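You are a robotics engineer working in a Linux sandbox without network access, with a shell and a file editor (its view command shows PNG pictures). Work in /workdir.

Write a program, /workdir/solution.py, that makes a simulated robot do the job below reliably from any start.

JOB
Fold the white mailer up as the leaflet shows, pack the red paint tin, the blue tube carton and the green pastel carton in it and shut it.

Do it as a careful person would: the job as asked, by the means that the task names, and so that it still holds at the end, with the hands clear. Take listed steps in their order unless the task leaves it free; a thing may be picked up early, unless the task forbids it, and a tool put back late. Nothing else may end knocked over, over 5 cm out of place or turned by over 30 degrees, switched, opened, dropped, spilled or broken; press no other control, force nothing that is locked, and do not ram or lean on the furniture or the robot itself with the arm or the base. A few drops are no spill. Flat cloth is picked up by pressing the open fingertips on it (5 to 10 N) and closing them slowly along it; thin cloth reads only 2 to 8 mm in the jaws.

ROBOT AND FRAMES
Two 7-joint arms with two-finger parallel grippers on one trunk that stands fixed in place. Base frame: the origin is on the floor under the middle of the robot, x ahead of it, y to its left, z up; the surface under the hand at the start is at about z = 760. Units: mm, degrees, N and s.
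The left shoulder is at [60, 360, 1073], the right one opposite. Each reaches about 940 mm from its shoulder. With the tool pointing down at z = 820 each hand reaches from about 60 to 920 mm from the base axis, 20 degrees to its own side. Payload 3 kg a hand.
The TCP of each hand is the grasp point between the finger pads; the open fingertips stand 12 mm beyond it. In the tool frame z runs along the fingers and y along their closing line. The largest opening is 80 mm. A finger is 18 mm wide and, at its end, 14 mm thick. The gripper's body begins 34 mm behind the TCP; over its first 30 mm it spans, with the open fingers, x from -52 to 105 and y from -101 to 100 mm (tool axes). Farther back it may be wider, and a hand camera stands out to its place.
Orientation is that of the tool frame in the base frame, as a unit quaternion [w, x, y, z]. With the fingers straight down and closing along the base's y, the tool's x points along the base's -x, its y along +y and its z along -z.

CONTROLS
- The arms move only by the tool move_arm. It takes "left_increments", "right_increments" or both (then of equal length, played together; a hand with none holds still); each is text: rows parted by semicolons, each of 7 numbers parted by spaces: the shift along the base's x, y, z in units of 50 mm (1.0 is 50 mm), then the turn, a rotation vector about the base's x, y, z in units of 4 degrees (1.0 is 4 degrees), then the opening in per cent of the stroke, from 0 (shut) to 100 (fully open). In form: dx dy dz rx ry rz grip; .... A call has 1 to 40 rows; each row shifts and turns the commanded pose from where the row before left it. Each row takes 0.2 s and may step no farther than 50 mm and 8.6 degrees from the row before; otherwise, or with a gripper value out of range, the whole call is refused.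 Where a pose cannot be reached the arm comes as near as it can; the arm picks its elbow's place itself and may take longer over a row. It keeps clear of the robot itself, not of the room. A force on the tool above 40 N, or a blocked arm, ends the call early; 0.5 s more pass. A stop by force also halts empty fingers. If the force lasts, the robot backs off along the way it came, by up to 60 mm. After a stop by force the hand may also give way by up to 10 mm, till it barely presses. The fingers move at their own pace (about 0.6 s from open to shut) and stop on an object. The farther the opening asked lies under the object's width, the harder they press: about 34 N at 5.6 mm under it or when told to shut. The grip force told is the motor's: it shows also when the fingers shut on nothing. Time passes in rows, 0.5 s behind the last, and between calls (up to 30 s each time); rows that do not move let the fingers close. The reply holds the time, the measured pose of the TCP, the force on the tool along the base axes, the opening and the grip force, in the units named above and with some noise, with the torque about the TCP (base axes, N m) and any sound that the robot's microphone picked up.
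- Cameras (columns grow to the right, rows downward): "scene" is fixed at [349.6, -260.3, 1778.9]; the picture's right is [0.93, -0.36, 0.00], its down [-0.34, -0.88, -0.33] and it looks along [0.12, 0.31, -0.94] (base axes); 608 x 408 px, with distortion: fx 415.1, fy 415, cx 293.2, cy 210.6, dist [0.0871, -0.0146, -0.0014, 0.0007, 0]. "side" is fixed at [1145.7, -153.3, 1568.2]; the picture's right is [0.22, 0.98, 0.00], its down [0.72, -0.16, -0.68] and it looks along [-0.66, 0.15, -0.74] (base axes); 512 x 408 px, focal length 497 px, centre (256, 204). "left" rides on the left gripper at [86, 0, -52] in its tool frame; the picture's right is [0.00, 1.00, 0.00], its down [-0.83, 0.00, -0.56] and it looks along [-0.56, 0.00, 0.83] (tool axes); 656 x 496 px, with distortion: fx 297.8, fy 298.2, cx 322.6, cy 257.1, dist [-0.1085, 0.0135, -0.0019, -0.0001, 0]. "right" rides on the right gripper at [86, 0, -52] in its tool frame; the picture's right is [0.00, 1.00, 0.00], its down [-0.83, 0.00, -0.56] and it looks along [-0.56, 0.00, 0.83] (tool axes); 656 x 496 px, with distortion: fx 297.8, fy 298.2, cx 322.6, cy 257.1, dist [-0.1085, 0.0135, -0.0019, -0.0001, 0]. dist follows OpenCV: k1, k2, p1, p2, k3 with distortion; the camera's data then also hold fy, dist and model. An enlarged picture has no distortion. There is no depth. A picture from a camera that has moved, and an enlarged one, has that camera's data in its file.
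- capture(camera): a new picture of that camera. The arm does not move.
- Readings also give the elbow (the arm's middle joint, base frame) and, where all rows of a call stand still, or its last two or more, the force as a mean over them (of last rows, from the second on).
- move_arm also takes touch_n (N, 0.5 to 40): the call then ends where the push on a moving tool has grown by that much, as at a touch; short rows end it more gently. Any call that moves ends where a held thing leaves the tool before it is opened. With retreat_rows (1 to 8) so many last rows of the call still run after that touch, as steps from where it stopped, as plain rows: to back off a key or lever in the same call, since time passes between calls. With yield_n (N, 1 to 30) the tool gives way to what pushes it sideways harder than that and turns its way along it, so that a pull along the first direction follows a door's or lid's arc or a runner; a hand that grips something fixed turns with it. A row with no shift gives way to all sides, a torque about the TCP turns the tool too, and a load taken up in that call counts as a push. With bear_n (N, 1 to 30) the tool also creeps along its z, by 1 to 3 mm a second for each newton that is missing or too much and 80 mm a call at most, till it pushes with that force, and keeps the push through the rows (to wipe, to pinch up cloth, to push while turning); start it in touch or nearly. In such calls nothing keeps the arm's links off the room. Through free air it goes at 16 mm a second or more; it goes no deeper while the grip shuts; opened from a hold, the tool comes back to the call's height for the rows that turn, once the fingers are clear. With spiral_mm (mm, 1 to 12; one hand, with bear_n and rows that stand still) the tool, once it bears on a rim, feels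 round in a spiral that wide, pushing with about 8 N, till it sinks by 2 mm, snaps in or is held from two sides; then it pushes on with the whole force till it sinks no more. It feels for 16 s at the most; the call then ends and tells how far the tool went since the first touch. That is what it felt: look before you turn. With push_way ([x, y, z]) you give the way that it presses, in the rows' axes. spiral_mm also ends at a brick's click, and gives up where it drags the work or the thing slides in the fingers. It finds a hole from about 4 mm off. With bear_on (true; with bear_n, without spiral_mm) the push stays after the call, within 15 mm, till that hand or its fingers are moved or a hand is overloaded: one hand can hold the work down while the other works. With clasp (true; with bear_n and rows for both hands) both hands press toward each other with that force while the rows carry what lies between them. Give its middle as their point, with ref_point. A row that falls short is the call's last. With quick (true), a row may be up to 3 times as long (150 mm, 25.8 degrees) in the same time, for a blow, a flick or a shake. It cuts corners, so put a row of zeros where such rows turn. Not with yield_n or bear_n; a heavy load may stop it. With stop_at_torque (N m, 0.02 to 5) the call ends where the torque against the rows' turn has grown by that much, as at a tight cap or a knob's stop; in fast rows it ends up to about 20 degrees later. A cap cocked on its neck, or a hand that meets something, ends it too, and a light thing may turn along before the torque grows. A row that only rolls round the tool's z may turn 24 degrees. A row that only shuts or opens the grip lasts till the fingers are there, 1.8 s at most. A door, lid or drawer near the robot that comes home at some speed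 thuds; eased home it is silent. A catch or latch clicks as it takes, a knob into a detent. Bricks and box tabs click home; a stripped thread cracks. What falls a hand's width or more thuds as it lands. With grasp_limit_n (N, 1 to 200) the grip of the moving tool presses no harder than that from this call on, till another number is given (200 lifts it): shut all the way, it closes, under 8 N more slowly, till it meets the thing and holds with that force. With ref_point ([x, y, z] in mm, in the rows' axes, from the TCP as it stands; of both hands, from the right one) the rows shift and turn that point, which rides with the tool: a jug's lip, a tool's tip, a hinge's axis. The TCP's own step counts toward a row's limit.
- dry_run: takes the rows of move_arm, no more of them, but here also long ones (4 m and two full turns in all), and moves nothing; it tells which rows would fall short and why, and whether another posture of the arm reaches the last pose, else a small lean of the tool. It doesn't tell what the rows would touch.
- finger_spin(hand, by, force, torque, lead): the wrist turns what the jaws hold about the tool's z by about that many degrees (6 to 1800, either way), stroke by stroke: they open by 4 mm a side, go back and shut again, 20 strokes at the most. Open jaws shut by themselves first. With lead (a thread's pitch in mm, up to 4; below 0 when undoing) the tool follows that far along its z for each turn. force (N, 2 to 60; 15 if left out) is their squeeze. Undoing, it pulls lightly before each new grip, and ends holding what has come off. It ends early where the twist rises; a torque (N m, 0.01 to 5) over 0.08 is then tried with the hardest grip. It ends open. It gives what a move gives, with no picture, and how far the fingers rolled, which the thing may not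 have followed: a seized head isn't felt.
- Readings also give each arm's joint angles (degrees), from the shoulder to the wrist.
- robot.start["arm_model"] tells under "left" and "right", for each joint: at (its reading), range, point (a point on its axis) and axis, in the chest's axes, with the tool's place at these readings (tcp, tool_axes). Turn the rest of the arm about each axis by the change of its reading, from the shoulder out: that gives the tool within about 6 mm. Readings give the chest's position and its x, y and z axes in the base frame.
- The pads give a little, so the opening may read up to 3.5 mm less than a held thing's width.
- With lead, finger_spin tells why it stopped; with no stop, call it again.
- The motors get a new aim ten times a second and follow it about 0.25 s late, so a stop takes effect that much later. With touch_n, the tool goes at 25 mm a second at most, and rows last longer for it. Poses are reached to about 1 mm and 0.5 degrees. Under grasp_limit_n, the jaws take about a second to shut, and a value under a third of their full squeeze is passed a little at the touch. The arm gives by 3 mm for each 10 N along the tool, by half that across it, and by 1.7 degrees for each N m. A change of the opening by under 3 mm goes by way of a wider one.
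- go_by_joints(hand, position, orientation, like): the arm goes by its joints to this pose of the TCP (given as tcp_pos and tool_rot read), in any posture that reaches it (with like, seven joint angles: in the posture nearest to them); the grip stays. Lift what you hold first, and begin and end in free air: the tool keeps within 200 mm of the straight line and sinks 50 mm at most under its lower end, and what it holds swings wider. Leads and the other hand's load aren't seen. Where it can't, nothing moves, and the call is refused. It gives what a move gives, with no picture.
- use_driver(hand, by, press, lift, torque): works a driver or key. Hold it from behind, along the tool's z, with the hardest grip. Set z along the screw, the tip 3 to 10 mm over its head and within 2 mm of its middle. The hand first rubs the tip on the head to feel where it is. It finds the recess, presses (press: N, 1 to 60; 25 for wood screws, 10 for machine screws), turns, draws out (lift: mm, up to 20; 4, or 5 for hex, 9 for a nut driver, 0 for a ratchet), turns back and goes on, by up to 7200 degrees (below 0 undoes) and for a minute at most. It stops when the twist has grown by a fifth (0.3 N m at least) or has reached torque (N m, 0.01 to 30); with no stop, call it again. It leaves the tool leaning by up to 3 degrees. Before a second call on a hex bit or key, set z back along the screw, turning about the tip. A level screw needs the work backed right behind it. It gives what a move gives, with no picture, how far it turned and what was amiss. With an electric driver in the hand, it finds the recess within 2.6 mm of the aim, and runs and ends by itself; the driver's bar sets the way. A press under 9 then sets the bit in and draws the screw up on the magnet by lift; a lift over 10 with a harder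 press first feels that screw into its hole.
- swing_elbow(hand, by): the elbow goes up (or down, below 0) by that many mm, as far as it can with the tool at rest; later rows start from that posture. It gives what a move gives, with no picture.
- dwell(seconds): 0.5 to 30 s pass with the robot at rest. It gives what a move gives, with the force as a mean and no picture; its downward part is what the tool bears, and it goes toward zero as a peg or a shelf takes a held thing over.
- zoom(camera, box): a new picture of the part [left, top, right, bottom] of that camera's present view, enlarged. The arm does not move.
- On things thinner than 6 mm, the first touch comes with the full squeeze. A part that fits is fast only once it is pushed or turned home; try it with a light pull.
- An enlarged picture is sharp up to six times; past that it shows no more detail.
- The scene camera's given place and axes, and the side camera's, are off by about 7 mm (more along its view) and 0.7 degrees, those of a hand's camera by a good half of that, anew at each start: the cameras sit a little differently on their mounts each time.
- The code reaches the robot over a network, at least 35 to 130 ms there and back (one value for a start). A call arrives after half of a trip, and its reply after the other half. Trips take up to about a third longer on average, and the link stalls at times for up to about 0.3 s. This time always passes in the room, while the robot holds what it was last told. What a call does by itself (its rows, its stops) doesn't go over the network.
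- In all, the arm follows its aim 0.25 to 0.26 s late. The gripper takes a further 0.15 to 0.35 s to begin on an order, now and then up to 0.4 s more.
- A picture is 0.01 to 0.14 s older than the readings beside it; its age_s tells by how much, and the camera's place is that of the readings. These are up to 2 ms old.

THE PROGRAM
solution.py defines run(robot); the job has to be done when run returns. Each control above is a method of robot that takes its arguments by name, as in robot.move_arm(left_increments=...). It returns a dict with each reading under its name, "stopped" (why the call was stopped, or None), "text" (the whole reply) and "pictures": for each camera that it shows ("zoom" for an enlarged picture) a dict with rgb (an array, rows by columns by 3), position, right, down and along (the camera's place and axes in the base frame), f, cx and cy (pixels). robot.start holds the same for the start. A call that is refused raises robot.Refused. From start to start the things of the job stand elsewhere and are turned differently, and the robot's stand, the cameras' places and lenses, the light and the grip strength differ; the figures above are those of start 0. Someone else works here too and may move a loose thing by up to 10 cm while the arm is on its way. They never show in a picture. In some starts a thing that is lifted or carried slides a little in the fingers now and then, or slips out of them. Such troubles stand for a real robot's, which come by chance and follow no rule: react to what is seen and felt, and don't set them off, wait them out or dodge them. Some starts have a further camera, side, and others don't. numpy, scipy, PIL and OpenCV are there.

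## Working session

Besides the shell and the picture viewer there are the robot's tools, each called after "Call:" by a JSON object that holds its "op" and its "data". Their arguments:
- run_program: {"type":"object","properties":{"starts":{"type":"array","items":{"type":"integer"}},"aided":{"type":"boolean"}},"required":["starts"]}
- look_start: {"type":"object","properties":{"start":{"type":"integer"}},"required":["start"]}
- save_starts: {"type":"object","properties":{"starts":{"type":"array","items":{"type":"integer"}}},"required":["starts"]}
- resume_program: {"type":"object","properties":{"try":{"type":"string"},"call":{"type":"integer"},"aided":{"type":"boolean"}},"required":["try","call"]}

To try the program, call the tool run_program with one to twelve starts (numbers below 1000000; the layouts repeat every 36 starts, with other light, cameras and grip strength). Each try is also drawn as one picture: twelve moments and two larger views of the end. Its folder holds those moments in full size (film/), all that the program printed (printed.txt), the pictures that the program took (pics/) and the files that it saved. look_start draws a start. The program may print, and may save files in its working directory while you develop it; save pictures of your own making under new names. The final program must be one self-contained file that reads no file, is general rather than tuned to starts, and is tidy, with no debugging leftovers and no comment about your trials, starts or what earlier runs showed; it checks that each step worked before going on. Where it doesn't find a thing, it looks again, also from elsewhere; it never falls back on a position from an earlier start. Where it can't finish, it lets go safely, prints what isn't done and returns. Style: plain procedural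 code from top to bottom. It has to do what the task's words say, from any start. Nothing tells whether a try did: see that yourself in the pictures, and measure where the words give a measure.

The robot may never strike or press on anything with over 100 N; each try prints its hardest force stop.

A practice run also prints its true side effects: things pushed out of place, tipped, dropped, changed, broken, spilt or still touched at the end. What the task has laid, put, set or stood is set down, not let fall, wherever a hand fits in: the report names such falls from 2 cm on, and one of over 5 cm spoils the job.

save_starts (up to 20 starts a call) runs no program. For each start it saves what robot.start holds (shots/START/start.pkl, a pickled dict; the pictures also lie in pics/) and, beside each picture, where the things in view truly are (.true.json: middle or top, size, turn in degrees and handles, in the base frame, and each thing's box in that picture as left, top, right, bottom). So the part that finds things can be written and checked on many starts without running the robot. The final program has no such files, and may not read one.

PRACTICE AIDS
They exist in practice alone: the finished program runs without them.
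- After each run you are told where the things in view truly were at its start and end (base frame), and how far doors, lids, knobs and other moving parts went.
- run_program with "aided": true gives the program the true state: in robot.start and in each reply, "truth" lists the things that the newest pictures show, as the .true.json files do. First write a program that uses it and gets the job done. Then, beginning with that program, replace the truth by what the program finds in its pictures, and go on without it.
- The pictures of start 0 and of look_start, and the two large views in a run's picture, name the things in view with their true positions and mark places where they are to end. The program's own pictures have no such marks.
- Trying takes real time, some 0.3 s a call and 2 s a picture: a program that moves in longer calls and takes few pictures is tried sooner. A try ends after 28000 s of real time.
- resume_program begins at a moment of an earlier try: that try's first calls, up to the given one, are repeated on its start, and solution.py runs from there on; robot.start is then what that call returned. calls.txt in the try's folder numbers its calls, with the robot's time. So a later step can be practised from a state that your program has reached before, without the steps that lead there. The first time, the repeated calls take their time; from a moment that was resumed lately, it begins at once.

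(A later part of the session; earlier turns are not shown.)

Call:
{"op": "run_program", "data": {"starts": [8,13,22,28,15,33,2,4,5,7], "aided": true}}

```text
start 8: the program ran to its end; ended at 1000 s after 505 calls; force stops 1, the hardest at 54 N; side effects: none; picture: runs/037_start8/film.png
truly, at the start (base frame, mm): white mailer middle [648.0, -182.0, 763.0], turned -30.0 degrees; red paint tin middle [651.0, 191.0, 769.0], turned -37.0 degrees; white mailer inside top [650.0, -178.0, 764.0], turned -30.0 degrees; blue tube carton middle [531.0, -389.0, 768.0], turned -176.0 degrees; green pastel carton middle [672.0, -416.0, 768.0], turned 103.0 degrees; white mailer left inner wall middle [489.0, -90.0, 762.0], turned to 0.0 degrees (shut 90.0, open 0.0); white mailer front wall middle [606.0, -254.0, 762.0], turned to 0.0 degrees (shut 90.0, open 0.0); white mailer left front ear middle [513.0, -199.0, 762.0], turned to 0.2 degrees (shut 90.0, open 0.0); white mailer left wall top middle [517.0, -106.0, 762.0], turned to 0.0 degrees (shut 90.0, open 0.0); white mailer left back ear middle [595.0, -56.0, 762.0], turned to 0.0 degrees (shut 90.0, open 0.0); white mailer left outer wall middle [545.0, -123.0, 762.0], turned to 0.2 degrees (shut 90.0, open 0.0); white mailer right front ear middle [701.0, -307.0, 763.0], turned to -0.0 degrees (shut 90.0, open 0.0); white mailer left lid wing middle [645.0, 11.0, 763.0], turned to -0.0 degrees (shut 90.0, open 0.0); white mailer right outer wall middle [750.0, -240.0, 763.0], turned to 0.0 degrees (shut 90.0, open 0.0); white mailer right wall top middle [778.0, -257.0, 764.0], turned to -0.0 degrees (shut 90.0, open 0.0); white mailer back wall middle [689.0, -109.0, 763.0], turned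 to -0.0 degrees (shut 90.0, open 0.0)
truly, at the end (base frame, mm): white mailer middle [603.0, 100.0, 761.0], turned -90.0 degrees; red paint tin middle [615.0, 102.0, 772.0], turned -90.0 degrees; white mailer inside top [607.0, 100.0, 763.0], turned -90.0 degrees; blue tube carton middle [617.0, 95.0, 789.0], turned -90.0 degrees; green pastel carton middle [617.0, 101.0, 806.0], turned 90.0 degrees; white mailer left wall top middle [604.0, 186.0, 821.0], turned to 90.4 degrees (shut 90.0, open 0.0); white mailer left front ear middle [573.0, 186.0, 790.0], turned to 89.7 degrees (shut 90.0, open 0.0); white mailer left outer wall middle [604.0, 189.0, 791.0], turned to 89.5 degrees (shut 90.0, open 0.0); white mailer left inner wall middle [604.0, 182.0, 791.0], turned to 88.9 degrees (shut 90.0, open 0.0); white mailer left lid wing middle [605.0, 175.0, 797.0], turned to 96.3 degrees (shut 90.0, open 0.0); white mailer right wall top middle [603.0, 15.0, 820.0], turned to 93.8 degrees (shut 90.0, open 0.0); white mailer left back ear middle [634.0, 185.0, 789.0], turned to 89.8 degrees (shut 90.0, open 0.0); white mailer right front ear middle [572.0, 15.0, 790.0], turned to 89.5 degrees (shut 90.0, open 0.0); white mailer right outer wall middle [603.0, 12.0, 791.0], turned to 89.5 degrees (shut 90.0, open 0.0); white mailer right lid wing middle [604.0, 23.0, 797.0], turned to 89.0 degrees (shut 90.0, open 0.0); white mailer right inner wall middle [603.0, 19.0, 791.0], turned to 85.5 degrees (shut 90.0, open 0.0)
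truly, parts that move: white mailer left inner wall turns from 90 (shut) to 0 (open) degrees: 0 at the start, 0 to 107.4 on the way, 88.9 at the end; white mailer front wall turns from 90 (shut) to 0 (open) degrees: 0 at the start, 0 to 139.3 on the way, 89.1 at the end; white mailer left front ear turns from 90 (shut) to 0 (open) degrees: 0.2 at the start, -9.3 to 158.4 on the way, 89.7 at the end; white mailer left wall top turns from 90 (shut) to 0 (open) degrees: 0 at the start, -0.6 to 99.1 on the way, 90.4 at the end; white mailer left back ear turns from 90 (shut) to 0 (open) degrees: 0 at the start, -27.8 to 161.9 on the way, 89.8 at the end; white mailer left outer wall turns from 90 (shut) to 0 (open) degrees: 0.2 at the start, -0.6 to 90.5 on the way, 89.5 at the end; white mailer right front ear turns from 90 (shut) to 0 (open) degrees: -0 at the start, -9.3 to 159.4 on the way, 89.5 at the end; white mailer left lid wing turns from 90 (shut) to 0 (open) degrees: -0 at the start, -1.3 to 162.9 on the way, 96.3 at the end
Trying to roll the side wall in: stopped in row 13 (left hand): the force on the tool passed its limit at 54 N (the readings are from after the stop); the commanded pose is now the measured one
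The mailer is folded, packed and shut.

start 13: the program ran to its end; ended at 1125 s after 597 calls; force stops 0; side effects: none; picture: runs/037_start13/film.png
truly, at the start (base frame, mm): white mailer middle [730.0, -18.0, 763.0], turned 100.0 degrees; red paint tin middle [555.0, 280.0, 769.0], turned -167.0 degrees; white mailer inside top [726.0, -19.0, 765.0], turned 100.0 degrees; blue tube carton middle [652.0, -274.0, 768.0], turned 170.0 degrees; green pastel carton middle [707.0, -358.0, 768.0], turned -3.0 degrees; white mailer left lid wing middle [583.0, -144.0, 762.0], turned to -0.0 degrees (shut 90.0, open 0.0); white mailer right lid wing middle [550.0, 51.0, 762.0], turned to -0.0 degrees (shut 90.0, open 0.0); white mailer left inner wall middle [761.0, -199.0, 764.0], turned to -0.0 degrees (shut 90.0, open 0.0); white mailer left back ear middle [668.0, -139.0, 763.0], turned to 0.0 degrees (shut 90.0, open 0.0); white mailer right back ear middle [631.0, 75.0, 762.0], turned to -0.0 degrees (shut 90.0, open 0.0); empty half pan middle [845.0, -485.0, 767.0], turned -108.0 degrees; white mailer left wall top middle [756.0, -167.0, 763.0], turned to -0.0 degrees (shut 90.0, open 0.0); white mailer lid middle [567.0, -46.0, 762.0], turned to 0.2 degrees (shut 90.0, open 0.0); white mailer tuck flap middle [490.0, -60.0, 762.0], turned to 0.0 degrees (shut 90.0, open 0.0); watercolour set lid middle [885.0, -375.0, 779.0], turned to -0.0 degrees (shut 0.0, open 184.0); white mailer left outer wall middle [750.0, -134.0, 763.0], turned to 0.0 degrees (shut 90.0, open 0.0)
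truly, at the end (base frame, mm): white mailer middle [604.0, 81.0, 761.0], turned -96.0 degrees; red paint tin middle [615.0, 82.0, 772.0], turned 84.0 degrees; white mailer inside top [608.0, 80.0, 763.0], turned -96.0 degrees; blue tube carton middle [617.0, 81.0, 789.0], turned -97.0 degrees; white mailer right wall top middle [595.0, -4.0, 821.0], turned to 87.0 degrees (shut 90.0, open 0.0); white mailer left wall top middle [613.0, 165.0, 821.0], turned to 90.3 degrees (shut 90.0, open 0.0); white mailer left front ear middle [582.0, 168.0, 790.0], turned to 89.6 degrees (shut 90.0, open 0.0); white mailer right outer wall middle [594.0, -7.0, 791.0], turned to 89.5 degrees (shut 90.0, open 0.0); white mailer right front ear middle [564.0, -1.0, 790.0], turned to 89.5 degrees (shut 90.0, open 0.0); white mailer left outer wall middle [613.0, 169.0, 791.0], turned to 89.5 degrees (shut 90.0, open 0.0); white mailer right inner wall middle [595.0, 0.0, 792.0], turned to 92.3 degrees (shut 90.0, open 0.0); white mailer right lid wing middle [596.0, 6.0, 797.0], turned to 96.3 degrees (shut 90.0, open 0.0); white mailer left inner wall middle [612.0, 162.0, 791.0], turned to 89.0 degrees (shut 90.0, open 0.0); white mailer left lid wing middle [612.0, 155.0, 797.0], turned to 96.2 degrees (shut 90.0, open 0.0); white mailer right back ear middle [624.0, -7.0, 789.0], turned to 89.5 degrees (shut 90.0, open 0.0); white mailer left back ear middle [642.0, 162.0, 789.0], turned to 89.6 degrees (shut 90.0, open 0.0)
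truly, parts that move: white mailer left lid wing turns from 90 (shut) to 0 (open) degrees: -0 at the start, -0.1 to 162.9 on the way, 96.2 at the end; white mailer right lid wing turns from 90 (shut) to 0 (open) degrees: -0 at the start, -0 to 163.7 on the way, 96.3 at the end; white mailer left inner wall turns from 90 (shut) to 0 (open) degrees: -0 at the start, -0 to 109.5 on the way, 89 at the end; white mailer left back ear turns from 90 (shut) to 0 (open) degrees: 0 at the start, -40.1 to 160.8 on the way, 89.6 at the end; white mailer right back ear turns from 90 (shut) to 0 (open) degrees: -0 at the start, -39.7 to 162.3 on the way, 89.5 at the end; white mailer left wall top turns from 90 (shut) to 0 (open) degrees: -0 at the start, -0.7 to 99.1 on the way, 90.3 at the end; white mailer lid turns from 90 (shut) to 0 (open) degrees: 0.2 at the start, -78.4 to 91.2 on the way, 91.2 at the end; white mailer tuck flap turns from 90 (shut) to 0 (open) degrees: 0 at the start, -0.1 to 120.6 on the way, 88.4 at the end
Moving the red paint tin aside: what the hand held slipped out
The mailer is folded, packed and shut.

start 22: the program ran to its end; ended at 991 s after 495 calls; force stops 0; side effects: none; picture: runs/037_start22/film.png
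truly, at the start (base frame, mm): white mailer middle [541.0, 84.0, 762.0], turned -102.0 degrees; red paint tin middle [608.0, 398.0, 769.0], turned -53.0 degrees; white mailer inside top [545.0, 83.0, 764.0], turned -102.0 degrees; blue tube carton middle [503.0, -311.0, 768.0], turned -47.0 degrees; green pastel carton middle [633.0, -176.0, 768.0], turned 174.0 degrees; white mailer right inner wall middle [502.0, -95.0, 762.0], turned to -0.0 degrees (shut 90.0, open 0.0); white mailer right back ear middle [598.0, -39.0, 763.0], turned to -0.0 degrees (shut 90.0, open 0.0); white mailer right lid wing middle [682.0, -47.0, 763.0], turned to 0.0 degrees (shut 90.0, open 0.0); white mailer right wall top middle [509.0, -63.0, 762.0], turned to -0.0 degrees (shut 90.0, open 0.0); watercolour set lid middle [834.0, -275.0, 779.0], turned to -0.0 degrees (shut 0.0, open 184.0); pocket watercolour set middle [835.0, -275.0, 768.0], turned -86.0 degrees; white mailer right outer wall middle [516.0, -31.0, 762.0], turned to -0.0 degrees (shut 90.0, open 0.0); white mailer left inner wall middle [580.0, 263.0, 763.0], turned to -0.0 degrees (shut 90.0, open 0.0); white mailer left wall top middle [573.0, 232.0, 763.0], turned to -0.0 degrees (shut 90.0, open 0.0); white mailer left front ear middle [484.0, 208.0, 762.0], turned to -0.0 degrees (shut 90.0, open 0.0); empty half pan middle [795.0, -385.0, 767.0], turned -108.0 degrees
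truly, at the end (base frame, mm): white mailer middle [596.0, 80.0, 761.0], turned -94.0 degrees; red paint tin middle [608.0, 80.0, 772.0], turned -94.0 degrees; white mailer inside top [600.0, 80.0, 763.0], turned -94.0 degrees; blue tube carton middle [608.0, 77.0, 789.0], turned 87.0 degrees; green pastel carton middle [607.0, 78.0, 806.0], turned -94.0 degrees; white mailer right wall top middle [590.0, -5.0, 821.0], turned to 87.8 degrees (shut 90.0, open 0.0); white mailer left wall top middle [602.0, 165.0, 820.0], turned to 93.3 degrees (shut 90.0, open 0.0); white mailer left front ear middle [571.0, 167.0, 790.0], turned to 89.6 degrees (shut 90.0, open 0.0); white mailer right outer wall middle [590.0, -8.0, 791.0], turned to 89.5 degrees (shut 90.0, open 0.0); white mailer right front ear middle [560.0, -3.0, 790.0], turned to 89.5 degrees (shut 90.0, open 0.0); white mailer left outer wall middle [602.0, 169.0, 791.0], turned to 89.6 degrees (shut 90.0, open 0.0); white mailer right inner wall middle [590.0, -1.0, 792.0], turned to 91.5 degrees (shut 90.0, open 0.0); white mailer right lid wing middle [592.0, 6.0, 797.0], turned to 96.5 degrees (shut 90.0, open 0.0); white mailer left inner wall middle [601.0, 161.0, 791.0], turned to 86.0 degrees (shut 90.0, open 0.0); white mailer left lid wing middle [602.0, 155.0, 797.0], turned to 96.1 degrees (shut 90.0, open 0.0); white mailer right back ear middle [620.0, -7.0, 789.0], turned to 89.5 degrees (shut 90.0, open 0.0)
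truly, parts that move: white mailer right inner wall turns from 90 (shut) to 0 (open) degrees: -0 at the start, -0 to 108.8 on the way, 91.5 at the end; white mailer right back ear turns from 90 (shut) to 0 (open) degrees: -0 at the start, -32.4 to 162.7 on the way, 89.5 at the end; white mailer right lid wing turns from 90 (shut) to 0 (open) degrees: 0 at the start, 0 to 162 on the way, 96.5 at the end; white mailer right wall top turns from 90 (shut) to 0 (open) degrees: -0 at the start, -0 to 98.7 on the way, 87.8 at the end; watercolour set lid turns from 0 (shut) to 184 (open) degrees: -0 at the start, -0 to -0 on the way, -0 at the end; white mailer right outer wall turns from 90 (shut) to 0 (open) degrees: -0 at the start, -0 to 90.5 on the way, 89.5 at the end; white mailer left inner wall turns from 90 (shut) to 0 (open) degrees: -0 at the start, -0 to 106.8 on the way, 86 at the end; white mailer left wall top turns from 90 (shut) to 0 (open) degrees: -0 at the start, -0.6 to 99 on the way, 93.3 at the end
The mailer is folded, packed and shut.

start 28: the program ran to its end; ended at 1127 s after 589 calls; force stops 1, the hardest at 50 N; side effects: none; picture: runs/037_start28/film.png
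truly, at the start (base frame, mm): white mailer middle [595.0, 13.0, 763.0], turned 47.0 degrees; red paint tin middle [583.0, 303.0, 769.0], turned -57.0 degrees; white mailer inside top [592.0, 16.0, 764.0], turned 47.0 degrees; blue tube carton middle [517.0, -254.0, 768.0], turned 87.0 degrees; green pastel carton middle [620.0, -414.0, 768.0], turned 124.0 degrees; white mailer right back ear middle [608.0, 149.0, 763.0], turned to -0.0 degrees (shut 90.0, open 0.0); white mailer right lid wing middle [539.0, 198.0, 763.0], turned to -0.0 degrees (shut 90.0, open 0.0); white mailer right inner wall middle [719.0, 148.0, 764.0], turned to -0.0 degrees (shut 90.0, open 0.0); white mailer right wall top middle [697.0, 124.0, 764.0], turned to -0.0 degrees (shut 90.0, open 0.0); white mailer right outer wall middle [675.0, 100.0, 764.0], turned to -0.0 degrees (shut 90.0, open 0.0); watercolour set lid middle [784.0, -425.0, 779.0], turned to -0.0 degrees (shut 0.0, open 184.0); white mailer back wall middle [533.0, 70.0, 763.0], turned to 0.0 degrees (shut 90.0, open 0.0); white mailer lid middle [473.0, 125.0, 762.0], turned to 0.1 degrees (shut 90.0, open 0.0); pocket watercolour set middle [785.0, -425.0, 768.0], turned -86.0 degrees; white mailer right front ear middle [729.0, 37.0, 764.0], turned to -0.0 degrees (shut 90.0, open 0.0); white mailer tuck flap middle [416.0, 178.0, 762.0], turned to 0.0 degrees (shut 90.0, open 0.0)
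truly, at the end (base frame, mm): white mailer middle [607.0, 88.0, 763.0], turned -89.0 degrees; red paint tin middle [617.0, 93.0, 773.0], turned -89.0 degrees; white mailer inside top [611.0, 88.0, 764.0], turned -89.0 degrees; blue tube carton middle [620.0, 89.0, 791.0], turned 91.0 degrees; green pastel carton middle [621.0, 87.0, 808.0], turned 92.0 degrees; white mailer left wall top middle [604.0, 174.0, 822.0], turned to 89.1 degrees (shut 90.0, open 0.0); white mailer right wall top middle [608.0, 3.0, 822.0], turned to 88.0 degrees (shut 90.0, open 0.0); white mailer left front ear middle [574.0, 173.0, 790.0], turned to 89.6 degrees (shut 90.0, open 0.0); white mailer left outer wall middle [604.0, 177.0, 792.0], turned to 89.5 degrees (shut 90.0, open 0.0); white mailer left inner wall middle [605.0, 170.0, 793.0], turned to 90.2 degrees (shut 90.0, open 0.0); white mailer left lid wing middle [605.0, 164.0, 798.0], turned to 94.7 degrees (shut 90.0, open 0.0); white mailer right front ear middle [578.0, 3.0, 791.0], turned to 89.5 degrees (shut 90.0, open 0.0); white mailer right outer wall middle [608.0, 0.0, 792.0], turned to 89.5 degrees (shut 90.0, open 0.0); white mailer left back ear middle [634.0, 174.0, 791.0], turned to 89.6 degrees (shut 90.0, open 0.0); white mailer right inner wall middle [608.0, 7.0, 793.0], turned to 91.3 degrees (shut 90.0, open 0.0); white mailer right lid wing middle [609.0, 14.0, 798.0], turned to 96.6 degrees (shut 90.0, open 0.0)
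truly, parts that move: white mailer right back ear turns from 90 (shut) to 0 (open) degrees: -0 at the start, -27.8 to 160.5 on the way, 89.5 at the end; white mailer right lid wing turns from 90 (shut) to 0 (open) degrees: -0 at the start, -0.9 to 163.1 on the way, 96.6 at the end; white mailer right inner wall turns from 90 (shut) to 0 (open) degrees: -0 at the start, -0 to 106.3 on the way, 91.3 at the end; white mailer right wall top turns from 90 (shut) to 0 (open) degrees: -0 at the start, -0.1 to 99.1 on the way, 88 at the end; white mailer right outer wall turns from 90 (shut) to 0 (open) degrees: -0 at the start, -4.3 to 90.5 on the way, 89.5 at the end; watercolour set lid turns from 0 (shut) to 184 (open) degrees: -0 at the start, -0 to -0 on the way, -0 at the end; white mailer back wall turns from 90 (shut) to 0 (open) degrees: 0 at the start, 0 to 148.2 on the way, 91.3 at the end; white mailer lid turns from 90 (shut) to 0 (open) degrees: 0.1 at the start, -80.8 to 91.2 on the way, 91.2 at the end
Trying to roll the side wall in: stopped in row 13 (left hand): the force on the tool passed its limit at 50 N (the readings are from after the stop); the commanded pose is now the measured one
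The mailer is folded, packed and shut.

start 15: the program ran to its end; ended at 1049 s after 538 calls; force stops 0; side effects: none; picture: runs/037_start15/film.png
truly, at the start (base frame, mm): white mailer middle [627.0, -79.0, 763.0], turned 64.0 degrees; red paint tin middle [543.0, 326.0, 769.0], turned -161.0 degrees; white mailer inside top [623.0, -77.0, 764.0], turned 64.0 degrees; blue tube carton middle [674.0, -318.0, 770.0], turned -27.0 degrees; green pastel carton middle [512.0, -365.0, 768.0], turned 165.0 degrees; white mailer right back ear middle [600.0, 55.0, 763.0], turned to -0.0 degrees (shut 90.0, open 0.0); white mailer right lid wing middle [520.0, 82.0, 762.0], turned to -0.0 degrees (shut 90.0, open 0.0); white mailer right wall top middle [692.0, 57.0, 763.0], turned to -0.0 degrees (shut 90.0, open 0.0); white mailer right inner wall middle [706.0, 86.0, 764.0], turned to -0.0 degrees (shut 90.0, open 0.0); white mailer right outer wall middle [678.0, 28.0, 763.0], turned to 0.0 degrees (shut 90.0, open 0.0); white mailer back wall middle [551.0, -43.0, 762.0], turned to 0.0 degrees (shut 90.0, open 0.0); white mailer lid middle [478.0, -7.0, 762.0], turned to 0.0 degrees (shut 90.0, open 0.0); white mailer right front ear middle [748.0, -17.0, 764.0], turned to -0.0 degrees (shut 90.0, open 0.0); white mailer left inner wall middle [547.0, -244.0, 762.0], turned to -0.0 degrees (shut 90.0, open 0.0); white mailer tuck flap middle [407.0, 27.0, 761.0], turned to -0.0 degrees (shut 90.0, open 0.0); white mailer left wall top middle [561.0, -215.0, 762.0], turned to -0.0 degrees (shut 90.0, open 0.0)
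truly, at the end (base frame, mm): white mailer middle [597.0, 80.0, 761.0], turned -92.0 degrees; red paint tin middle [609.0, 81.0, 772.0], turned 87.0 degrees; white mailer inside top [601.0, 80.0, 763.0], turned -92.0 degrees; blue tube carton middle [608.0, 80.0, 789.0], turned 88.0 degrees; green pastel carton middle [608.0, 80.0, 806.0], turned -92.0 degrees; white mailer right wall top middle [593.0, -5.0, 821.0], turned to 88.2 degrees (shut 90.0, open 0.0); white mailer left wall top middle [600.0, 166.0, 821.0], turned to 89.3 degrees (shut 90.0, open 0.0); white mailer left front ear middle [570.0, 167.0, 790.0], turned to 89.5 degrees (shut 90.0, open 0.0); white mailer right front ear middle [563.0, -3.0, 790.0], turned to 89.5 degrees (shut 90.0, open 0.0); white mailer right outer wall middle [593.0, -8.0, 791.0], turned to 89.5 degrees (shut 90.0, open 0.0); white mailer left outer wall middle [601.0, 169.0, 791.0], turned to 89.5 degrees (shut 90.0, open 0.0); white mailer right inner wall middle [594.0, -1.0, 792.0], turned to 91.1 degrees (shut 90.0, open 0.0); white mailer right lid wing middle [595.0, 5.0, 797.0], turned to 93.7 degrees (shut 90.0, open 0.0); white mailer left inner wall middle [600.0, 162.0, 792.0], turned to 90.0 degrees (shut 90.0, open 0.0); white mailer left lid wing middle [601.0, 155.0, 797.0], turned to 96.4 degrees (shut 90.0, open 0.0); white mailer right back ear middle [623.0, -6.0, 789.0], turned to 89.5 degrees (shut 90.0, open 0.0)
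truly, parts that move: white mailer right back ear turns from 90 (shut) to 0 (open) degrees: -0 at the start, -31.4 to 162.6 on the way, 89.5 at the end; white mailer right lid wing turns from 90 (shut) to 0 (open) degrees: -0 at the start, -0.1 to 163.7 on the way, 93.7 at the end; white mailer right wall top turns from 90 (shut) to 0 (open) degrees: -0 at the start, -0.2 to 98.7 on the way, 88.2 at the end; white mailer right inner wall turns from 90 (shut) to 0 (open) degrees: -0 at the start, -0 to 104.5 on the way, 91.1 at the end; white mailer right outer wall turns from 90 (shut) to 0 (open) degrees: 0 at the start, -0.5 to 90.5 on the way, 89.5 at the end; white mailer back wall turns from 90 (shut) to 0 (open) degrees: 0 at the start, -0.1 to 149 on the way, 91.3 at the end; white mailer lid turns from 90 (shut) to 0 (open) degrees: 0 at the start, -77.1 to 91.2 on the way, 91.2 at the end; white mailer right front ear turns from 90 (shut) to 0 (open) degrees: -0 at the start, -7.9 to 158.5 on the way, 89.5 at the end
The mailer is folded, packed and shut.

start 33: the program ran to its end; ended at 1189 s after 612 calls; force stops 2, the hardest at 46 N; side effects: none; picture: runs/037_start33/film.png
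truly, at the start (base frame, mm): white mailer middle [448.0, -141.0, 762.0], turned -79.0 degrees; red paint tin middle [387.0, 203.0, 769.0], turned 2.0 degrees; white mailer inside top [452.0, -141.0, 764.0], turned -79.0 degrees; blue tube carton middle [454.0, -410.0, 768.0], turned -153.0 degrees; green pastel carton middle [359.0, -464.0, 768.0], turned -89.0 degrees; white mailer left lid wing middle [592.0, -13.0, 763.0], turned to 0.0 degrees (shut 90.0, open 0.0); mailer leaflet middle [872.0, -80.0, 895.0], turned -90.0 degrees; white mailer tuck flap middle [687.0, -95.0, 764.0], turned to -0.0 degrees (shut 90.0, open 0.0); white mailer lid middle [610.0, -110.0, 764.0], turned to -0.0 degrees (shut 90.0, open 0.0); white mailer left back ear middle [508.0, -19.0, 763.0], turned to 0.0 degrees (shut 90.0, open 0.0); white mailer right inner wall middle [482.0, -321.0, 763.0], turned to -0.0 degrees (shut 90.0, open 0.0); white mailer back wall middle [530.0, -126.0, 763.0], turned to 0.0 degrees (shut 90.0, open 0.0); white mailer right wall top middle [476.0, -290.0, 763.0], turned to -0.0 degrees (shut 90.0, open 0.0); white mailer right lid wing middle [629.0, -207.0, 764.0], turned to 0.0 degrees (shut 90.0, open 0.0); white mailer left outer wall middle [425.0, -26.0, 762.0], turned to -0.0 degrees (shut 90.0, open 0.0); white mailer left wall top middle [419.0, 7.0, 762.0], turned to -0.0 degrees (shut 90.0, open 0.0)
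truly, at the end (base frame, mm): white mailer middle [539.0, 106.0, 761.0], turned -89.0 degrees; red paint tin middle [550.0, 107.0, 772.0], turned -89.0 degrees; white mailer inside top [543.0, 106.0, 763.0], turned -89.0 degrees; blue tube carton middle [550.0, 108.0, 789.0], turned -88.0 degrees; green pastel carton middle [550.0, 110.0, 806.0], turned -89.0 degrees; white mailer left wall top middle [537.0, 191.0, 821.0], turned to 79.5 degrees (shut 90.0, open 0.0); white mailer left outer wall middle [537.0, 194.0, 791.0], turned to 89.6 degrees (shut 90.0, open 0.0); white mailer left inner wall middle [537.0, 187.0, 793.0], turned to 99.7 degrees (shut 90.0, open 0.0); white mailer left lid wing middle [538.0, 181.0, 797.0], turned to 95.9 degrees (shut 90.0, open 0.0); white mailer left back ear middle [567.0, 191.0, 789.0], turned to 89.9 degrees (shut 90.0, open 0.0); white mailer left front ear middle [506.0, 190.0, 790.0], turned to 89.7 degrees (shut 90.0, open 0.0); white mailer right wall top middle [540.0, 21.0, 821.0], turned to 88.8 degrees (shut 90.0, open 0.0); white mailer right outer wall middle [540.0, 17.0, 791.0], turned to 89.5 degrees (shut 90.0, open 0.0); white mailer right front ear middle [509.0, 20.0, 790.0], turned to 89.5 degrees (shut 90.0, open 0.0); white mailer right inner wall middle [540.0, 25.0, 792.0], turned to 90.5 degrees (shut 90.0, open 0.0); white mailer right back ear middle [570.0, 21.0, 789.0], turned to 89.5 degrees (shut 90.0, open 0.0)
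truly, parts that move: white mailer left lid wing turns from 90 (shut) to 0 (open) degrees: 0 at the start, -1.4 to 162.2 on the way, 95.9 at the end; white mailer tuck flap turns from 90 (shut) to 0 (open) degrees: -0 at the start, -0.5 to 116.3 on the way, 88.4 at the end; white mailer lid turns from 90 (shut) to 0 (open) degrees: -0 at the start, -75.3 to 91.2 on the way, 91.2 at the end; white mailer left back ear turns from 90 (shut) to 0 (open) degrees: 0 at the start, -30.2 to 161.5 on the way, 89.9 at the end; white mailer right inner wall turns from 90 (shut) to 0 (open) degrees: -0 at the start, -0 to 110.7 on the way, 90.5 at the end; white mailer back wall turns from 90 (shut) to 0 (open) degrees: 0 at the start, 0 to 148.8 on the way, 91.3 at the end; white mailer right wall top turns from 90 (shut) to 0 (open) degrees: -0 at the start, -0.1 to 99.3 on the way, 88.8 at the end; white mailer right lid wing turns from 90 (shut) to 0 (open) degrees: 0 at the start, 0 to 165.1 on the way, 98.1 at the end
Trying to roll the side wall in: stopped in row 7 (right hand): the force on the tool passed its limit at 45 N (the readings are from after the stop); the commanded pose is now the measured one
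Trying to roll the side wall in: stopped in row 13 (right hand): the force on the tool passed its limit at 46 N (the readings are from after the stop); the commanded pose is now the measured one
The mailer is folded, packed and shut.

start 2: the program ran to its end; ended at 1039 s after 506 calls; force stops 1, the hardest at 40 N; side effects: none; picture: runs/037_start2/film.png
truly, at the start (base frame, mm): white mailer middle [528.0, -17.0, 763.0], turned -121.0 degrees; red paint tin middle [572.0, 269.0, 769.0], turned 0.0 degrees; white mailer inside top [531.0, -19.0, 764.0], turned -121.0 degrees; blue tube carton middle [578.0, -457.0, 768.0], turned -168.0 degrees; green pastel carton middle [555.0, -338.0, 768.0], turned 148.0 degrees; white mailer left inner wall middle [621.0, 141.0, 763.0], turned to 0.0 degrees (shut 90.0, open 0.0); white mailer left wall top middle [605.0, 113.0, 763.0], turned to 0.0 degrees (shut 90.0, open 0.0); white mailer left outer wall middle [588.0, 85.0, 763.0], turned to 0.0 degrees (shut 90.0, open 0.0); white mailer left back ear middle [654.0, 35.0, 763.0], turned to 0.0 degrees (shut 90.0, open 0.0); white mailer left front ear middle [513.0, 119.0, 762.0], turned to -0.0 degrees (shut 90.0, open 0.0); white mailer right inner wall middle [434.0, -174.0, 762.0], turned to 0.0 degrees (shut 90.0, open 0.0); white mailer left lid wing middle [721.0, -17.0, 764.0], turned to -0.0 degrees (shut 90.0, open 0.0); white mailer right wall top middle [451.0, -146.0, 762.0], turned to 0.0 degrees (shut 90.0, open 0.0); white mailer right outer wall middle [467.0, -118.0, 762.0], turned to 0.0 degrees (shut 90.0, open 0.0); white mailer right back ear middle [543.0, -152.0, 763.0], turned to -0.0 degrees (shut 90.0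, open 0.0); white mailer back wall middle [600.0, -60.0, 763.0], turned to -0.0 degrees (shut 90.0, open 0.0)
truly, at the end (base frame, mm): white mailer middle [602.0, 82.0, 762.0], turned -90.0 degrees; red paint tin middle [563.0, 480.0, 769.0], turned 0.0 degrees; white mailer inside top [606.0, 82.0, 763.0], turned -90.0 degrees; blue tube carton middle [578.0, -457.0, 768.0], turned -168.0 degrees; green pastel carton middle [473.0, -401.0, 768.0], turned -180.0 degrees; white mailer left wall top middle [601.0, 168.0, 821.0], turned to 87.9 degrees (shut 90.0, open 0.0); white mailer right wall top middle [602.0, -3.0, 821.0], turned to 87.2 degrees (shut 90.0, open 0.0); white mailer left front ear middle [571.0, 167.0, 790.0], turned to 89.5 degrees (shut 90.0, open 0.0); white mailer left outer wall middle [601.0, 171.0, 791.0], turned to 89.5 degrees (shut 90.0, open 0.0); white mailer right front ear middle [572.0, -3.0, 790.0], turned to 89.5 degrees (shut 90.0, open 0.0); white mailer right outer wall middle [602.0, -6.0, 791.0], turned to 89.5 degrees (shut 90.0, open 0.0); white mailer left inner wall middle [601.0, 164.0, 792.0], turned to 91.4 degrees (shut 90.0, open 0.0); white mailer left lid wing middle [689.0, 157.0, 868.0], turned to 97.2 degrees (shut 90.0, open 0.0); white mailer right inner wall middle [602.0, 1.0, 792.0], turned to 92.1 degrees (shut 90.0, open 0.0); white mailer right lid wing middle [690.0, 8.0, 868.0], turned to 95.4 degrees (shut 90.0, open 0.0); white mailer left back ear middle [633.0, 168.0, 791.0], turned to 89.5 degrees (shut 90.0, open 0.0)
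truly, parts that move: white mailer left inner wall turns from 90 (shut) to 0 (open) degrees: 0 at the start, -0.2 to 109.8 on the way, 91.4 at the end; white mailer left wall top turns from 90 (shut) to 0 (open) degrees: 0 at the start, -0.6 to 99 on the way, 87.9 at the end; white mailer left outer wall turns from 90 (shut) to 0 (open) degrees: 0 at the start, -0.6 to 90.5 on the way, 89.5 at the end; white mailer left back ear turns from 90 (shut) to 0 (open) degrees: 0 at the start, -40.4 to 160.4 on the way, 89.5 at the end; white mailer left front ear turns from 90 (shut) to 0 (open) degrees: -0 at the start, -9.6 to 159.4 on the way, 89.5 at the end; white mailer right inner wall turns from 90 (shut) to 0 (open) degrees: 0 at the start, 0 to 105 on the way, 92.1 at the end; white mailer left lid wing turns from 90 (shut) to 0 (open) degrees: -0 at the start, -0.4 to 164.5 on the way, 97.2 at the end; white mailer right wall top turns from 90 (shut) to 0 (open) degrees: 0 at the start, -0.1 to 92.8 on the way, 87.2 at the end
Stopped: the red paint tin cannot be picked up. Not done: pack it, shut it.

start 4: the program ran to its end; ended at 1162 s after 594 calls; force stops 0; side effects: none; picture: runs/037_start4/film.png
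truly, at the start (base frame, mm): white mailer middle [563.0, 79.0, 762.0], turned -106.0 degrees; red paint tin middle [505.0, 469.0, 769.0], turned -141.0 degrees; white mailer inside top [567.0, 77.0, 764.0], turned -106.0 degrees; blue tube carton middle [467.0, -309.0, 768.0], turned 108.0 degrees; green pastel carton middle [588.0, -251.0, 768.0], turned 73.0 degrees; white mailer right inner wall middle [512.0, -97.0, 762.0], turned to -0.0 degrees (shut 90.0, open 0.0); white mailer right wall top middle [521.0, -66.0, 762.0], turned to -0.0 degrees (shut 90.0, open 0.0); white mailer right outer wall middle [530.0, -35.0, 762.0], turned to -0.0 degrees (shut 90.0, open 0.0); white mailer right back ear middle [612.0, -48.0, 763.0], turned to -0.0 degrees (shut 90.0, open 0.0); white mailer right lid wing middle [695.0, -62.0, 763.0], turned to 0.0 degrees (shut 90.0, open 0.0); white mailer right front ear middle [454.0, -3.0, 762.0], turned to 0.0 degrees (shut 90.0, open 0.0); white mailer left inner wall middle [613.0, 255.0, 763.0], turned to -0.0 degrees (shut 90.0, open 0.0); white mailer left wall top middle [604.0, 224.0, 763.0], turned to -0.0 degrees (shut 90.0, open 0.0); white mailer left outer wall middle [595.0, 192.0, 763.0], turned to -0.0 degrees (shut 90.0, open 0.0); white mailer left front ear middle [514.0, 206.0, 762.0], turned to -0.0 degrees (shut 90.0, open 0.0); white mailer left back ear middle [672.0, 160.0, 763.0], turned to 0.0 degrees (shut 90.0, open 0.0)
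truly, at the end (base frame, mm): white mailer middle [602.0, 77.0, 761.0], turned -92.0 degrees; red paint tin middle [613.0, 79.0, 772.0], turned 87.0 degrees; white mailer inside top [606.0, 77.0, 763.0], turned -92.0 degrees; blue tube carton middle [614.0, 77.0, 789.0], turned 88.0 degrees; white mailer right wall top middle [598.0, -8.0, 821.0], turned to 84.4 degrees (shut 90.0, open 0.0); white mailer left wall top middle [605.0, 163.0, 821.0], turned to 88.3 degrees (shut 90.0, open 0.0); white mailer right front ear middle [567.0, -6.0, 790.0], turned to 89.5 degrees (shut 90.0, open 0.0); white mailer right outer wall middle [598.0, -11.0, 791.0], turned to 89.6 degrees (shut 90.0, open 0.0); white mailer left front ear middle [575.0, 164.0, 790.0], turned to 89.5 degrees (shut 90.0, open 0.0); white mailer right inner wall middle [598.0, -4.0, 792.0], turned to 94.9 degrees (shut 90.0, open 0.0); white mailer left outer wall middle [605.0, 166.0, 791.0], turned to 89.5 degrees (shut 90.0, open 0.0); white mailer right lid wing middle [599.0, 3.0, 797.0], turned to 96.5 degrees (shut 90.0, open 0.0); white mailer left inner wall middle [605.0, 159.0, 792.0], turned to 91.0 degrees (shut 90.0, open 0.0); white mailer left lid wing middle [605.0, 152.0, 797.0], turned to 96.3 degrees (shut 90.0, open 0.0); white mailer right back ear middle [628.0, -9.0, 789.0], turned to 89.5 degrees (shut 90.0, open 0.0); white mailer left back ear middle [635.0, 161.0, 789.0], turned to 89.5 degrees (shut 90.0, open 0.0)
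truly, parts that move: white mailer right inner wall turns from 90 (shut) to 0 (open) degrees: -0 at the start, -0 to 111 on the way, 94.9 at the end; white mailer right wall top turns from 90 (shut) to 0 (open) degrees: -0 at the start, -0.1 to 90.5 on the way, 84.4 at the end; white mailer right outer wall turns from 90 (shut) to 0 (open) degrees: -0 at the start, -0 to 90.8 on the way, 89.6 at the end; white mailer right back ear turns from 90 (shut) to 0 (open) degrees: -0 at the start, -42.1 to 163.9 on the way, 89.5 at the end; white mailer right lid wing turns from 90 (shut) to 0 (open) degrees: 0 at the start, 0 to 164.4 on the way, 96.5 at the end; white mailer right front ear turns from 90 (shut) to 0 (open) degrees: 0 at the start, -14.3 to 160.1 on the way, 89.5 at the end; white mailer left inner wall turns from 90 (shut) to 0 (open) degrees: -0 at the start, -0 to 110.3 on the way, 91 at the end; white mailer left wall top turns from 90 (shut) to 0 (open) degrees: -0 at the start, -0.6 to 98.9 on the way, 88.3 at the end
Moving the green pastel carton aside: what the hand held slipped out
Packing the red paint tin: what the hand held slipped out
Packing the green pastel carton: what the hand held slipped out
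The mailer is folded, packed and shut.

start 5: the program ran to its end; ended at 994 s after 512 calls; force stops 0; side effects: none; picture: runs/037_start5/film.png
truly, at the start (base frame, mm): white mailer middle [634.0, -23.0, 763.0], turned -56.0 degrees; red paint tin middle [554.0, 426.0, 769.0], turned 42.0 degrees; white mailer inside top [637.0, -21.0, 764.0], turned -56.0 degrees; blue tube carton middle [559.0, -257.0, 768.0], turned 50.0 degrees; green pastel carton middle [559.0, -392.0, 768.0], turned 17.0 degrees; white mailer left back ear middle [641.0, 113.0, 763.0], turned to 0.0 degrees (shut 90.0, open 0.0); white mailer left wall top middle [549.0, 102.0, 762.0], turned to 0.0 degrees (shut 90.0, open 0.0); white mailer left inner wall middle [531.0, 128.0, 762.0], turned to 0.0 degrees (shut 90.0, open 0.0); white mailer left outer wall middle [568.0, 75.0, 762.0], turned to 0.0 degrees (shut 90.0, open 0.0); white mailer left lid wing middle [716.0, 152.0, 763.0], turned to 0.0 degrees (shut 90.0, open 0.0); white mailer right front ear middle [627.0, -159.0, 763.0], turned to -0.0 degrees (shut 90.0, open 0.0); white mailer back wall middle [703.0, 24.0, 763.0], turned to 0.0 degrees (shut 90.0, open 0.0); white mailer left front ear middle [505.0, 21.0, 762.0], turned to 0.1 degrees (shut 90.0, open 0.0); white mailer lid middle [771.0, 70.0, 764.0], turned to -0.0 degrees (shut 90.0, open 0.0); white mailer front wall middle [565.0, -70.0, 762.0], turned to 0.0 degrees (shut 90.0, open 0.0); white mailer right wall top middle [719.0, -148.0, 763.0], turned to -0.0 degrees (shut 90.0, open 0.0)
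truly, at the end (base frame, mm): white mailer middle [596.0, 82.0, 761.0], turned -89.0 degrees; red paint tin middle [607.0, 82.0, 772.0], turned -90.0 degrees; white mailer inside top [600.0, 82.0, 763.0], turned -89.0 degrees; blue tube carton middle [608.0, 82.0, 789.0], turned 91.0 degrees; green pastel carton middle [608.0, 82.0, 806.0], turned 91.0 degrees; white mailer left wall top middle [595.0, 167.0, 821.0], turned to 88.0 degrees (shut 90.0, open 0.0); white mailer right wall top middle [597.0, -4.0, 821.0], turned to 86.7 degrees (shut 90.0, open 0.0); white mailer left front ear middle [564.0, 166.0, 790.0], turned to 89.5 degrees (shut 90.0, open 0.0); white mailer right front ear middle [566.0, -4.0, 790.0], turned to 89.5 degrees (shut 90.0, open 0.0); white mailer left outer wall middle [595.0, 170.0, 791.0], turned to 89.5 degrees (shut 90.0, open 0.0); white mailer right outer wall middle [597.0, -7.0, 791.0], turned to 89.5 degrees (shut 90.0, open 0.0); white mailer left inner wall middle [595.0, 163.0, 792.0], turned to 91.3 degrees (shut 90.0, open 0.0); white mailer left lid wing middle [595.0, 156.0, 797.0], turned to 96.4 degrees (shut 90.0, open 0.0); white mailer right inner wall middle [597.0, 0.0, 792.0], turned to 92.6 degrees (shut 90.0, open 0.0); white mailer right lid wing middle [597.0, 7.0, 797.0], turned to 96.5 degrees (shut 90.0, open 0.0); white mailer left back ear middle [624.0, 167.0, 789.0], turned to 89.5 degrees (shut 90.0, open 0.0)
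truly, parts that move: white mailer left back ear turns from 90 (shut) to 0 (open) degrees: 0 at the start, -40.7 to 158.7 on the way, 89.5 at the end; white mailer left wall top turns from 90 (shut) to 0 (open) degrees: 0 at the start, -0.6 to 99.2 on the way, 88 at the end; white mailer left inner wall turns from 90 (shut) to 0 (open) degrees: 0 at the start, 0 to 110 on the way, 91.3 at the end; white mailer left outer wall turns from 90 (shut) to 0 (open) degrees: 0 at the start, -0.9 to 90.4 on the way, 89.5 at the end; white mailer left lid wing turns from 90 (shut) to 0 (open) degrees: 0 at the start, 0 to 163.1 on the way, 96.4 at the end; white mailer right front ear turns from 90 (shut) to 0 (open) degrees: -0 at the start, -11.9 to 156.3 on the way, 89.5 at the end; white mailer back wall turns from 90 (shut) to 0 (open) degrees: 0 at the start, 0 to 151.1 on the way, 91.3 at the end; white mailer left front ear turns from 90 (shut) to 0 (open) degrees: 0.1 at the start, -7.8 to 155 on the way, 89.5 at the end
The mailer is folded, packed and shut.

start 7: the program ran to its end; ended at 914 s after 467 calls; force stops 0; side effects: none; picture: runs/037_start7/film.png
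truly, at the start (base frame, mm): white mailer middle [607.0, -37.0, 762.0], turned -64.0 degrees; red paint tin middle [697.0, 279.0, 769.0], turned -41.0 degrees; white mailer inside top [611.0, -35.0, 764.0], turned -64.0 degrees; blue tube carton middle [518.0, -388.0, 768.0], turned -180.0 degrees; green pastel carton middle [519.0, -197.0, 768.0], turned 124.0 degrees; white mailer left lid wing middle [714.0, 124.0, 763.0], turned to 0.0 degrees (shut 90.0, open 0.0); white mailer left back ear middle [634.0, 97.0, 763.0], turned to 0.0 degrees (shut 90.0, open 0.0); white mailer left inner wall middle [527.0, 128.0, 762.0], turned to 0.0 degrees (shut 90.0, open 0.0); white mailer left wall top middle [541.0, 99.0, 762.0], turned to 0.0 degrees (shut 90.0, open 0.0); white mailer left outer wall middle [556.0, 69.0, 762.0], turned to 0.0 degrees (shut 90.0, open 0.0); white mailer lid middle [756.0, 35.0, 763.0], turned to -0.0 degrees (shut 90.0, open 0.0); white mailer back wall middle [682.0, 0.0, 763.0], turned to 0.0 degrees (shut 90.0, open 0.0); white mailer tuck flap middle [826.0, 69.0, 764.0], turned to -0.0 degrees (shut 90.0, open 0.0); white mailer right front ear middle [581.0, -170.0, 762.0], turned to -0.0 degrees (shut 90.0, open 0.0); white mailer left front ear middle [486.0, 25.0, 762.0], turned to 0.0 degrees (shut 90.0, open 0.0); white mailer right inner wall middle [687.0, -202.0, 763.0], turned to -0.0 degrees (shut 90.0, open 0.0)
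truly, at the end (base frame, mm): white mailer middle [609.0, 82.0, 761.0], turned -90.0 degrees; red paint tin middle [620.0, 83.0, 772.0], turned -89.0 degrees; white mailer inside top [613.0, 82.0, 763.0], turned -90.0 degrees; blue tube carton middle [621.0, 78.0, 789.0], turned -90.0 degrees; green pastel carton middle [623.0, 77.0, 806.0], turned -90.0 degrees; white mailer left wall top middle [608.0, 167.0, 820.0], turned to 93.4 degrees (shut 90.0, open 0.0); white mailer right wall top middle [610.0, -4.0, 821.0], turned to 88.1 degrees (shut 90.0, open 0.0); white mailer left front ear middle [578.0, 166.0, 790.0], turned to 89.5 degrees (shut 90.0, open 0.0); white mailer right front ear middle [579.0, -4.0, 790.0], turned to 89.5 degrees (shut 90.0, open 0.0); white mailer left outer wall middle [608.0, 170.0, 791.0], turned to 89.5 degrees (shut 90.0, open 0.0); white mailer right outer wall middle [610.0, -7.0, 791.0], turned to 89.5 degrees (shut 90.0, open 0.0); white mailer left inner wall middle [608.0, 163.0, 791.0], turned to 85.9 degrees (shut 90.0, open 0.0); white mailer left lid wing middle [609.0, 157.0, 797.0], turned to 93.7 degrees (shut 90.0, open 0.0); white mailer right inner wall middle [610.0, 0.0, 792.0], turned to 91.2 degrees (shut 90.0, open 0.0); white mailer right lid wing middle [610.0, 7.0, 797.0], turned to 95.7 degrees (shut 90.0, open 0.0); white mailer left back ear middle [638.0, 167.0, 789.0], turned to 89.5 degrees (shut 90.0, open 0.0)
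truly, parts that move: white mailer left lid wing turns from 90 (shut) to 0 (open) degrees: 0 at the start, 0 to 163.1 on the way, 93.7 at the end; white mailer left back ear turns from 90 (shut) to 0 (open) degrees: 0 at the start, -27 to 158.1 on the way, 89.5 at the end; white mailer left inner wall turns from 90 (shut) to 0 (open) degrees: 0 at the start, 0 to 109.5 on the way, 85.9 at the end; white mailer left wall top turns from 90 (shut) to 0 (open) degrees: 0 at the start, -0.6 to 98.6 on the way, 93.4 at the end; white mailer left outer wall turns from 90 (shut) to 0 (open) degrees: 0 at the start, -1.9 to 90.5 on the way, 89.5 at the end; white mailer lid turns from 90 (shut) to 0 (open) degrees: -0 at the start, -77 to 91.2 on the way, 91.2 at the end; white mailer back wall turns from 90 (shut) to 0 (open) degrees: 0 at the start, 0 to 147.4 on the way, 91.3 at the end; white mailer tuck flap turns from 90 (shut) to 0 (open) degrees: -0 at the start, -0.1 to 122.7 on the way, 88.4 at the end
The mailer is folded, packed and shut.
```

```bash
cd /workdir; ./lq 037 | cut -c1-330; tail -22 runs/037_start2/log.txt | cut -c1-130
```

```text
start13: #40 pick! fw=80/78 bw=96/90 rlw=0/17 rlw=0/17 rlw=0/13 rlw=0/12 L403 q0.67 e(1.2 0.4 -1.6) rlw=0/16 llw=99/97 rlw=0/16 rlw=99/98 L474 q0.77 e(3.3 -0.0 -0.9) lid=-54/-56 tf=58/59 L503 q0.69 e(3.3 -0.4 -0.8) lid=125/91
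start15: fw=82/78 bw=90/89 llw=99/97 rlw=98/98 lid=-54/-56 tf=59/59 I419 red q0.92 (9.0 -3.5 1.0) lid=126/91
start2: I16 blu q0.98 (3.0 0.5 -0.1) fw=81/79 bw=72/71 bw=90/91 lid=11/1 rlw=0/17 rlw=0/15 rlw=0/13 rlw=0/12 rlw=0/16 llw=97/97 rlw=0/16 L406 q0.70 e(3.5 -0.6 0.2) rlw=96/95 L427 q0.73 e(4.0 -0.0 0.5) lid=-54/-54 tf=58/58 I434 red q0.55 none I445 red q0.56 none I456 red q0.56 none I467 red q0.56 none I478 red q0.56 none I489 red
start22: I16 blu q0.98 (-1.0 -3.0 -0.5) fw=79/78 bw=90/89 L151 q0.70 e(3.8 -1.1 0.1) lid=13/3 rlw=0/8 rlw=0/8 llw=102/96 rlw=98/97 lid=-56/-54 tf=60/59 I381 red q0.62 (1.5 -1.0 0.0) lid=126/91
start28: fw=81/79 bw=90/88 L207 q0.60 e(7.4 -0.6 0.6) #310 roll_side! llw=94/95 rlw=94/97 L462 q0.67 e(3.7 0.2 -0.5) lid=-54/-54 tf=54/59 L518 q0.68 e(3.3 0.2 -0.2) I525 gre q0.65 (3.5 -3.0 -0.8) L551 q0.67 e(3.3 0.2 -0.5) lid=123/91
start33: fw=80/78 bw=90/89 bw=72/72 bw=66/69 bw=65/68 lwt=46/54 #289 roll_side! #307 lock_side! lwt=46/20 lwt=88/80 #374 roll_side! lwt=88/80 #401 lock_side! lwt=88/80 llw=96/96 lwt=88/80 lwt=88/80 rlw=96/98 lid=-57/-54 tf=62/59 lwt=88/80 lwt=88/80 lwt=88/80 lwt=88/80 lid=128/91 lwt=88/80
start4: I16 red q0.81 (-3.0 -1.0 -0.2) I24 red q0.64 (-3.5 -2.0 -0.2) #54 park! fw=80/78 bw=90/91 bw=81/84 rlw=0/22 rlw=0/38 rlw=0/29 rlw=0/18 rlw=0/83 llw=100/96 rlw=0/83 rlw=100/98 lid=-54/-56 tf=58/59 #428 pack! I439 red q0.18 none I450 red q0.88 (-0.5 -3.0 1.2) #512 pack! I522 gre q0.00 none I533 gre q0.64 (-1.5 1.5 1.4) lid
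start5: fw=79/78 bw=90/91 rlw=0/13 rlw=0/13 rlw=0/12 rlw=0/10 rlw=0/13 llw=103/97 rlw=0/13 rlw=99/98 lid=-55/-55 tf=58/59 lid=126/91
start7: I16 blu q0.97 (4.0 -1.5 0.0) I34 gre q0.98 (3.0 -1.5 1.6) fw=79/79 bw=90/88 L245 q0.70 e(3.1 0.3 0.4) L278 q0.70 e(4.0 -0.1 0.0) llw=96/94 L325 q0.74 e(3.2 -0.1 -0.0) rlw=97/96 L346 q0.84 e(3.4 -1.1 0.2) lid=-56/-56 tf=59/59 I353 red q0.80 (3.0 0.0 0.0) I364 red q0.97 (2.9 0.9 0.2) L376 q0.78 e(3.3 -1.1 0.2) I381 blu q0.
start8: I17 blu q0.99 (2.0 -3.0 -0.2) fw=78/79 bw=90/88 #231 roll_side! llw=99/97 rlw=84/82 lid=-56/-53 tf=58/58 I388 red q0.78 (3.0 -1.0 0.0) I455 gre q0.96 (3.1 -1.6 -0.1) lid=117/91
L101 t158 q0.94 e(0.9 0.1 0.0) 
L121 t200 q0.92 e(0.6 -0.6 0.1) fw=81/79
L134 t224 q0.94 e(1.5 0.0 0.3) 
SAY inject weak back fold
L160 t282 q0.87 e(1.0 -0.5 0.6) bw=72/71
L181 t341 q0.77 e(0.8 -0.5 0.5) bw=90/91 lbe=0/-20 rbe=0/-20
L196 t369 q0.68 e(-0.4 0.0 0.6) lbe=0/-20 rbe=0/-20
L226 t431 q0.64 e(-0.1 0.0 0.0) bw=66/? lid=11/1 lbe=0/-14 rfe=96/91 rbe=15/8 rlw=0/17
L256 t494 q0.65 e(-0.6 -0.8 0.9) bw=66/? lbe=0/-15 rfe=103/92 rbe=98/93 rlw=0/15
L284 t555 q0.68 e(0.9 -1.1 0.0) bw=66/? lfe=92/92 lbe=102/93 rfe=103/92 rlw=0/13
L320 t638 q0.66 e(2.2 -1.5 -0.5) low=90/90 rfe=103/92 rlw=0/12
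L356 t710 q0.64 e(2.8 -0.5 -0.1) rlw=0/16 row=92/90
L384 t773 q0.64 e(0.5 -0.6 -0.6) llw=97/97 rlw=0/16
L406 t826 q0.70 e(3.5 -0.6 0.2) rlw=96/95
L427 t873 q0.73 e(4.0 -0.0 0.5) lid=-54/-54 tf=58/58
I434 red q0.55 none
I445 red q0.56 none
I456 red q0.56 none
I467 red q0.56 none
I478 red q0.56 none
I489 red q0.57 none
SAY Stopped: the red paint tin cannot be picked up. Not done: pack it, shut it.
```

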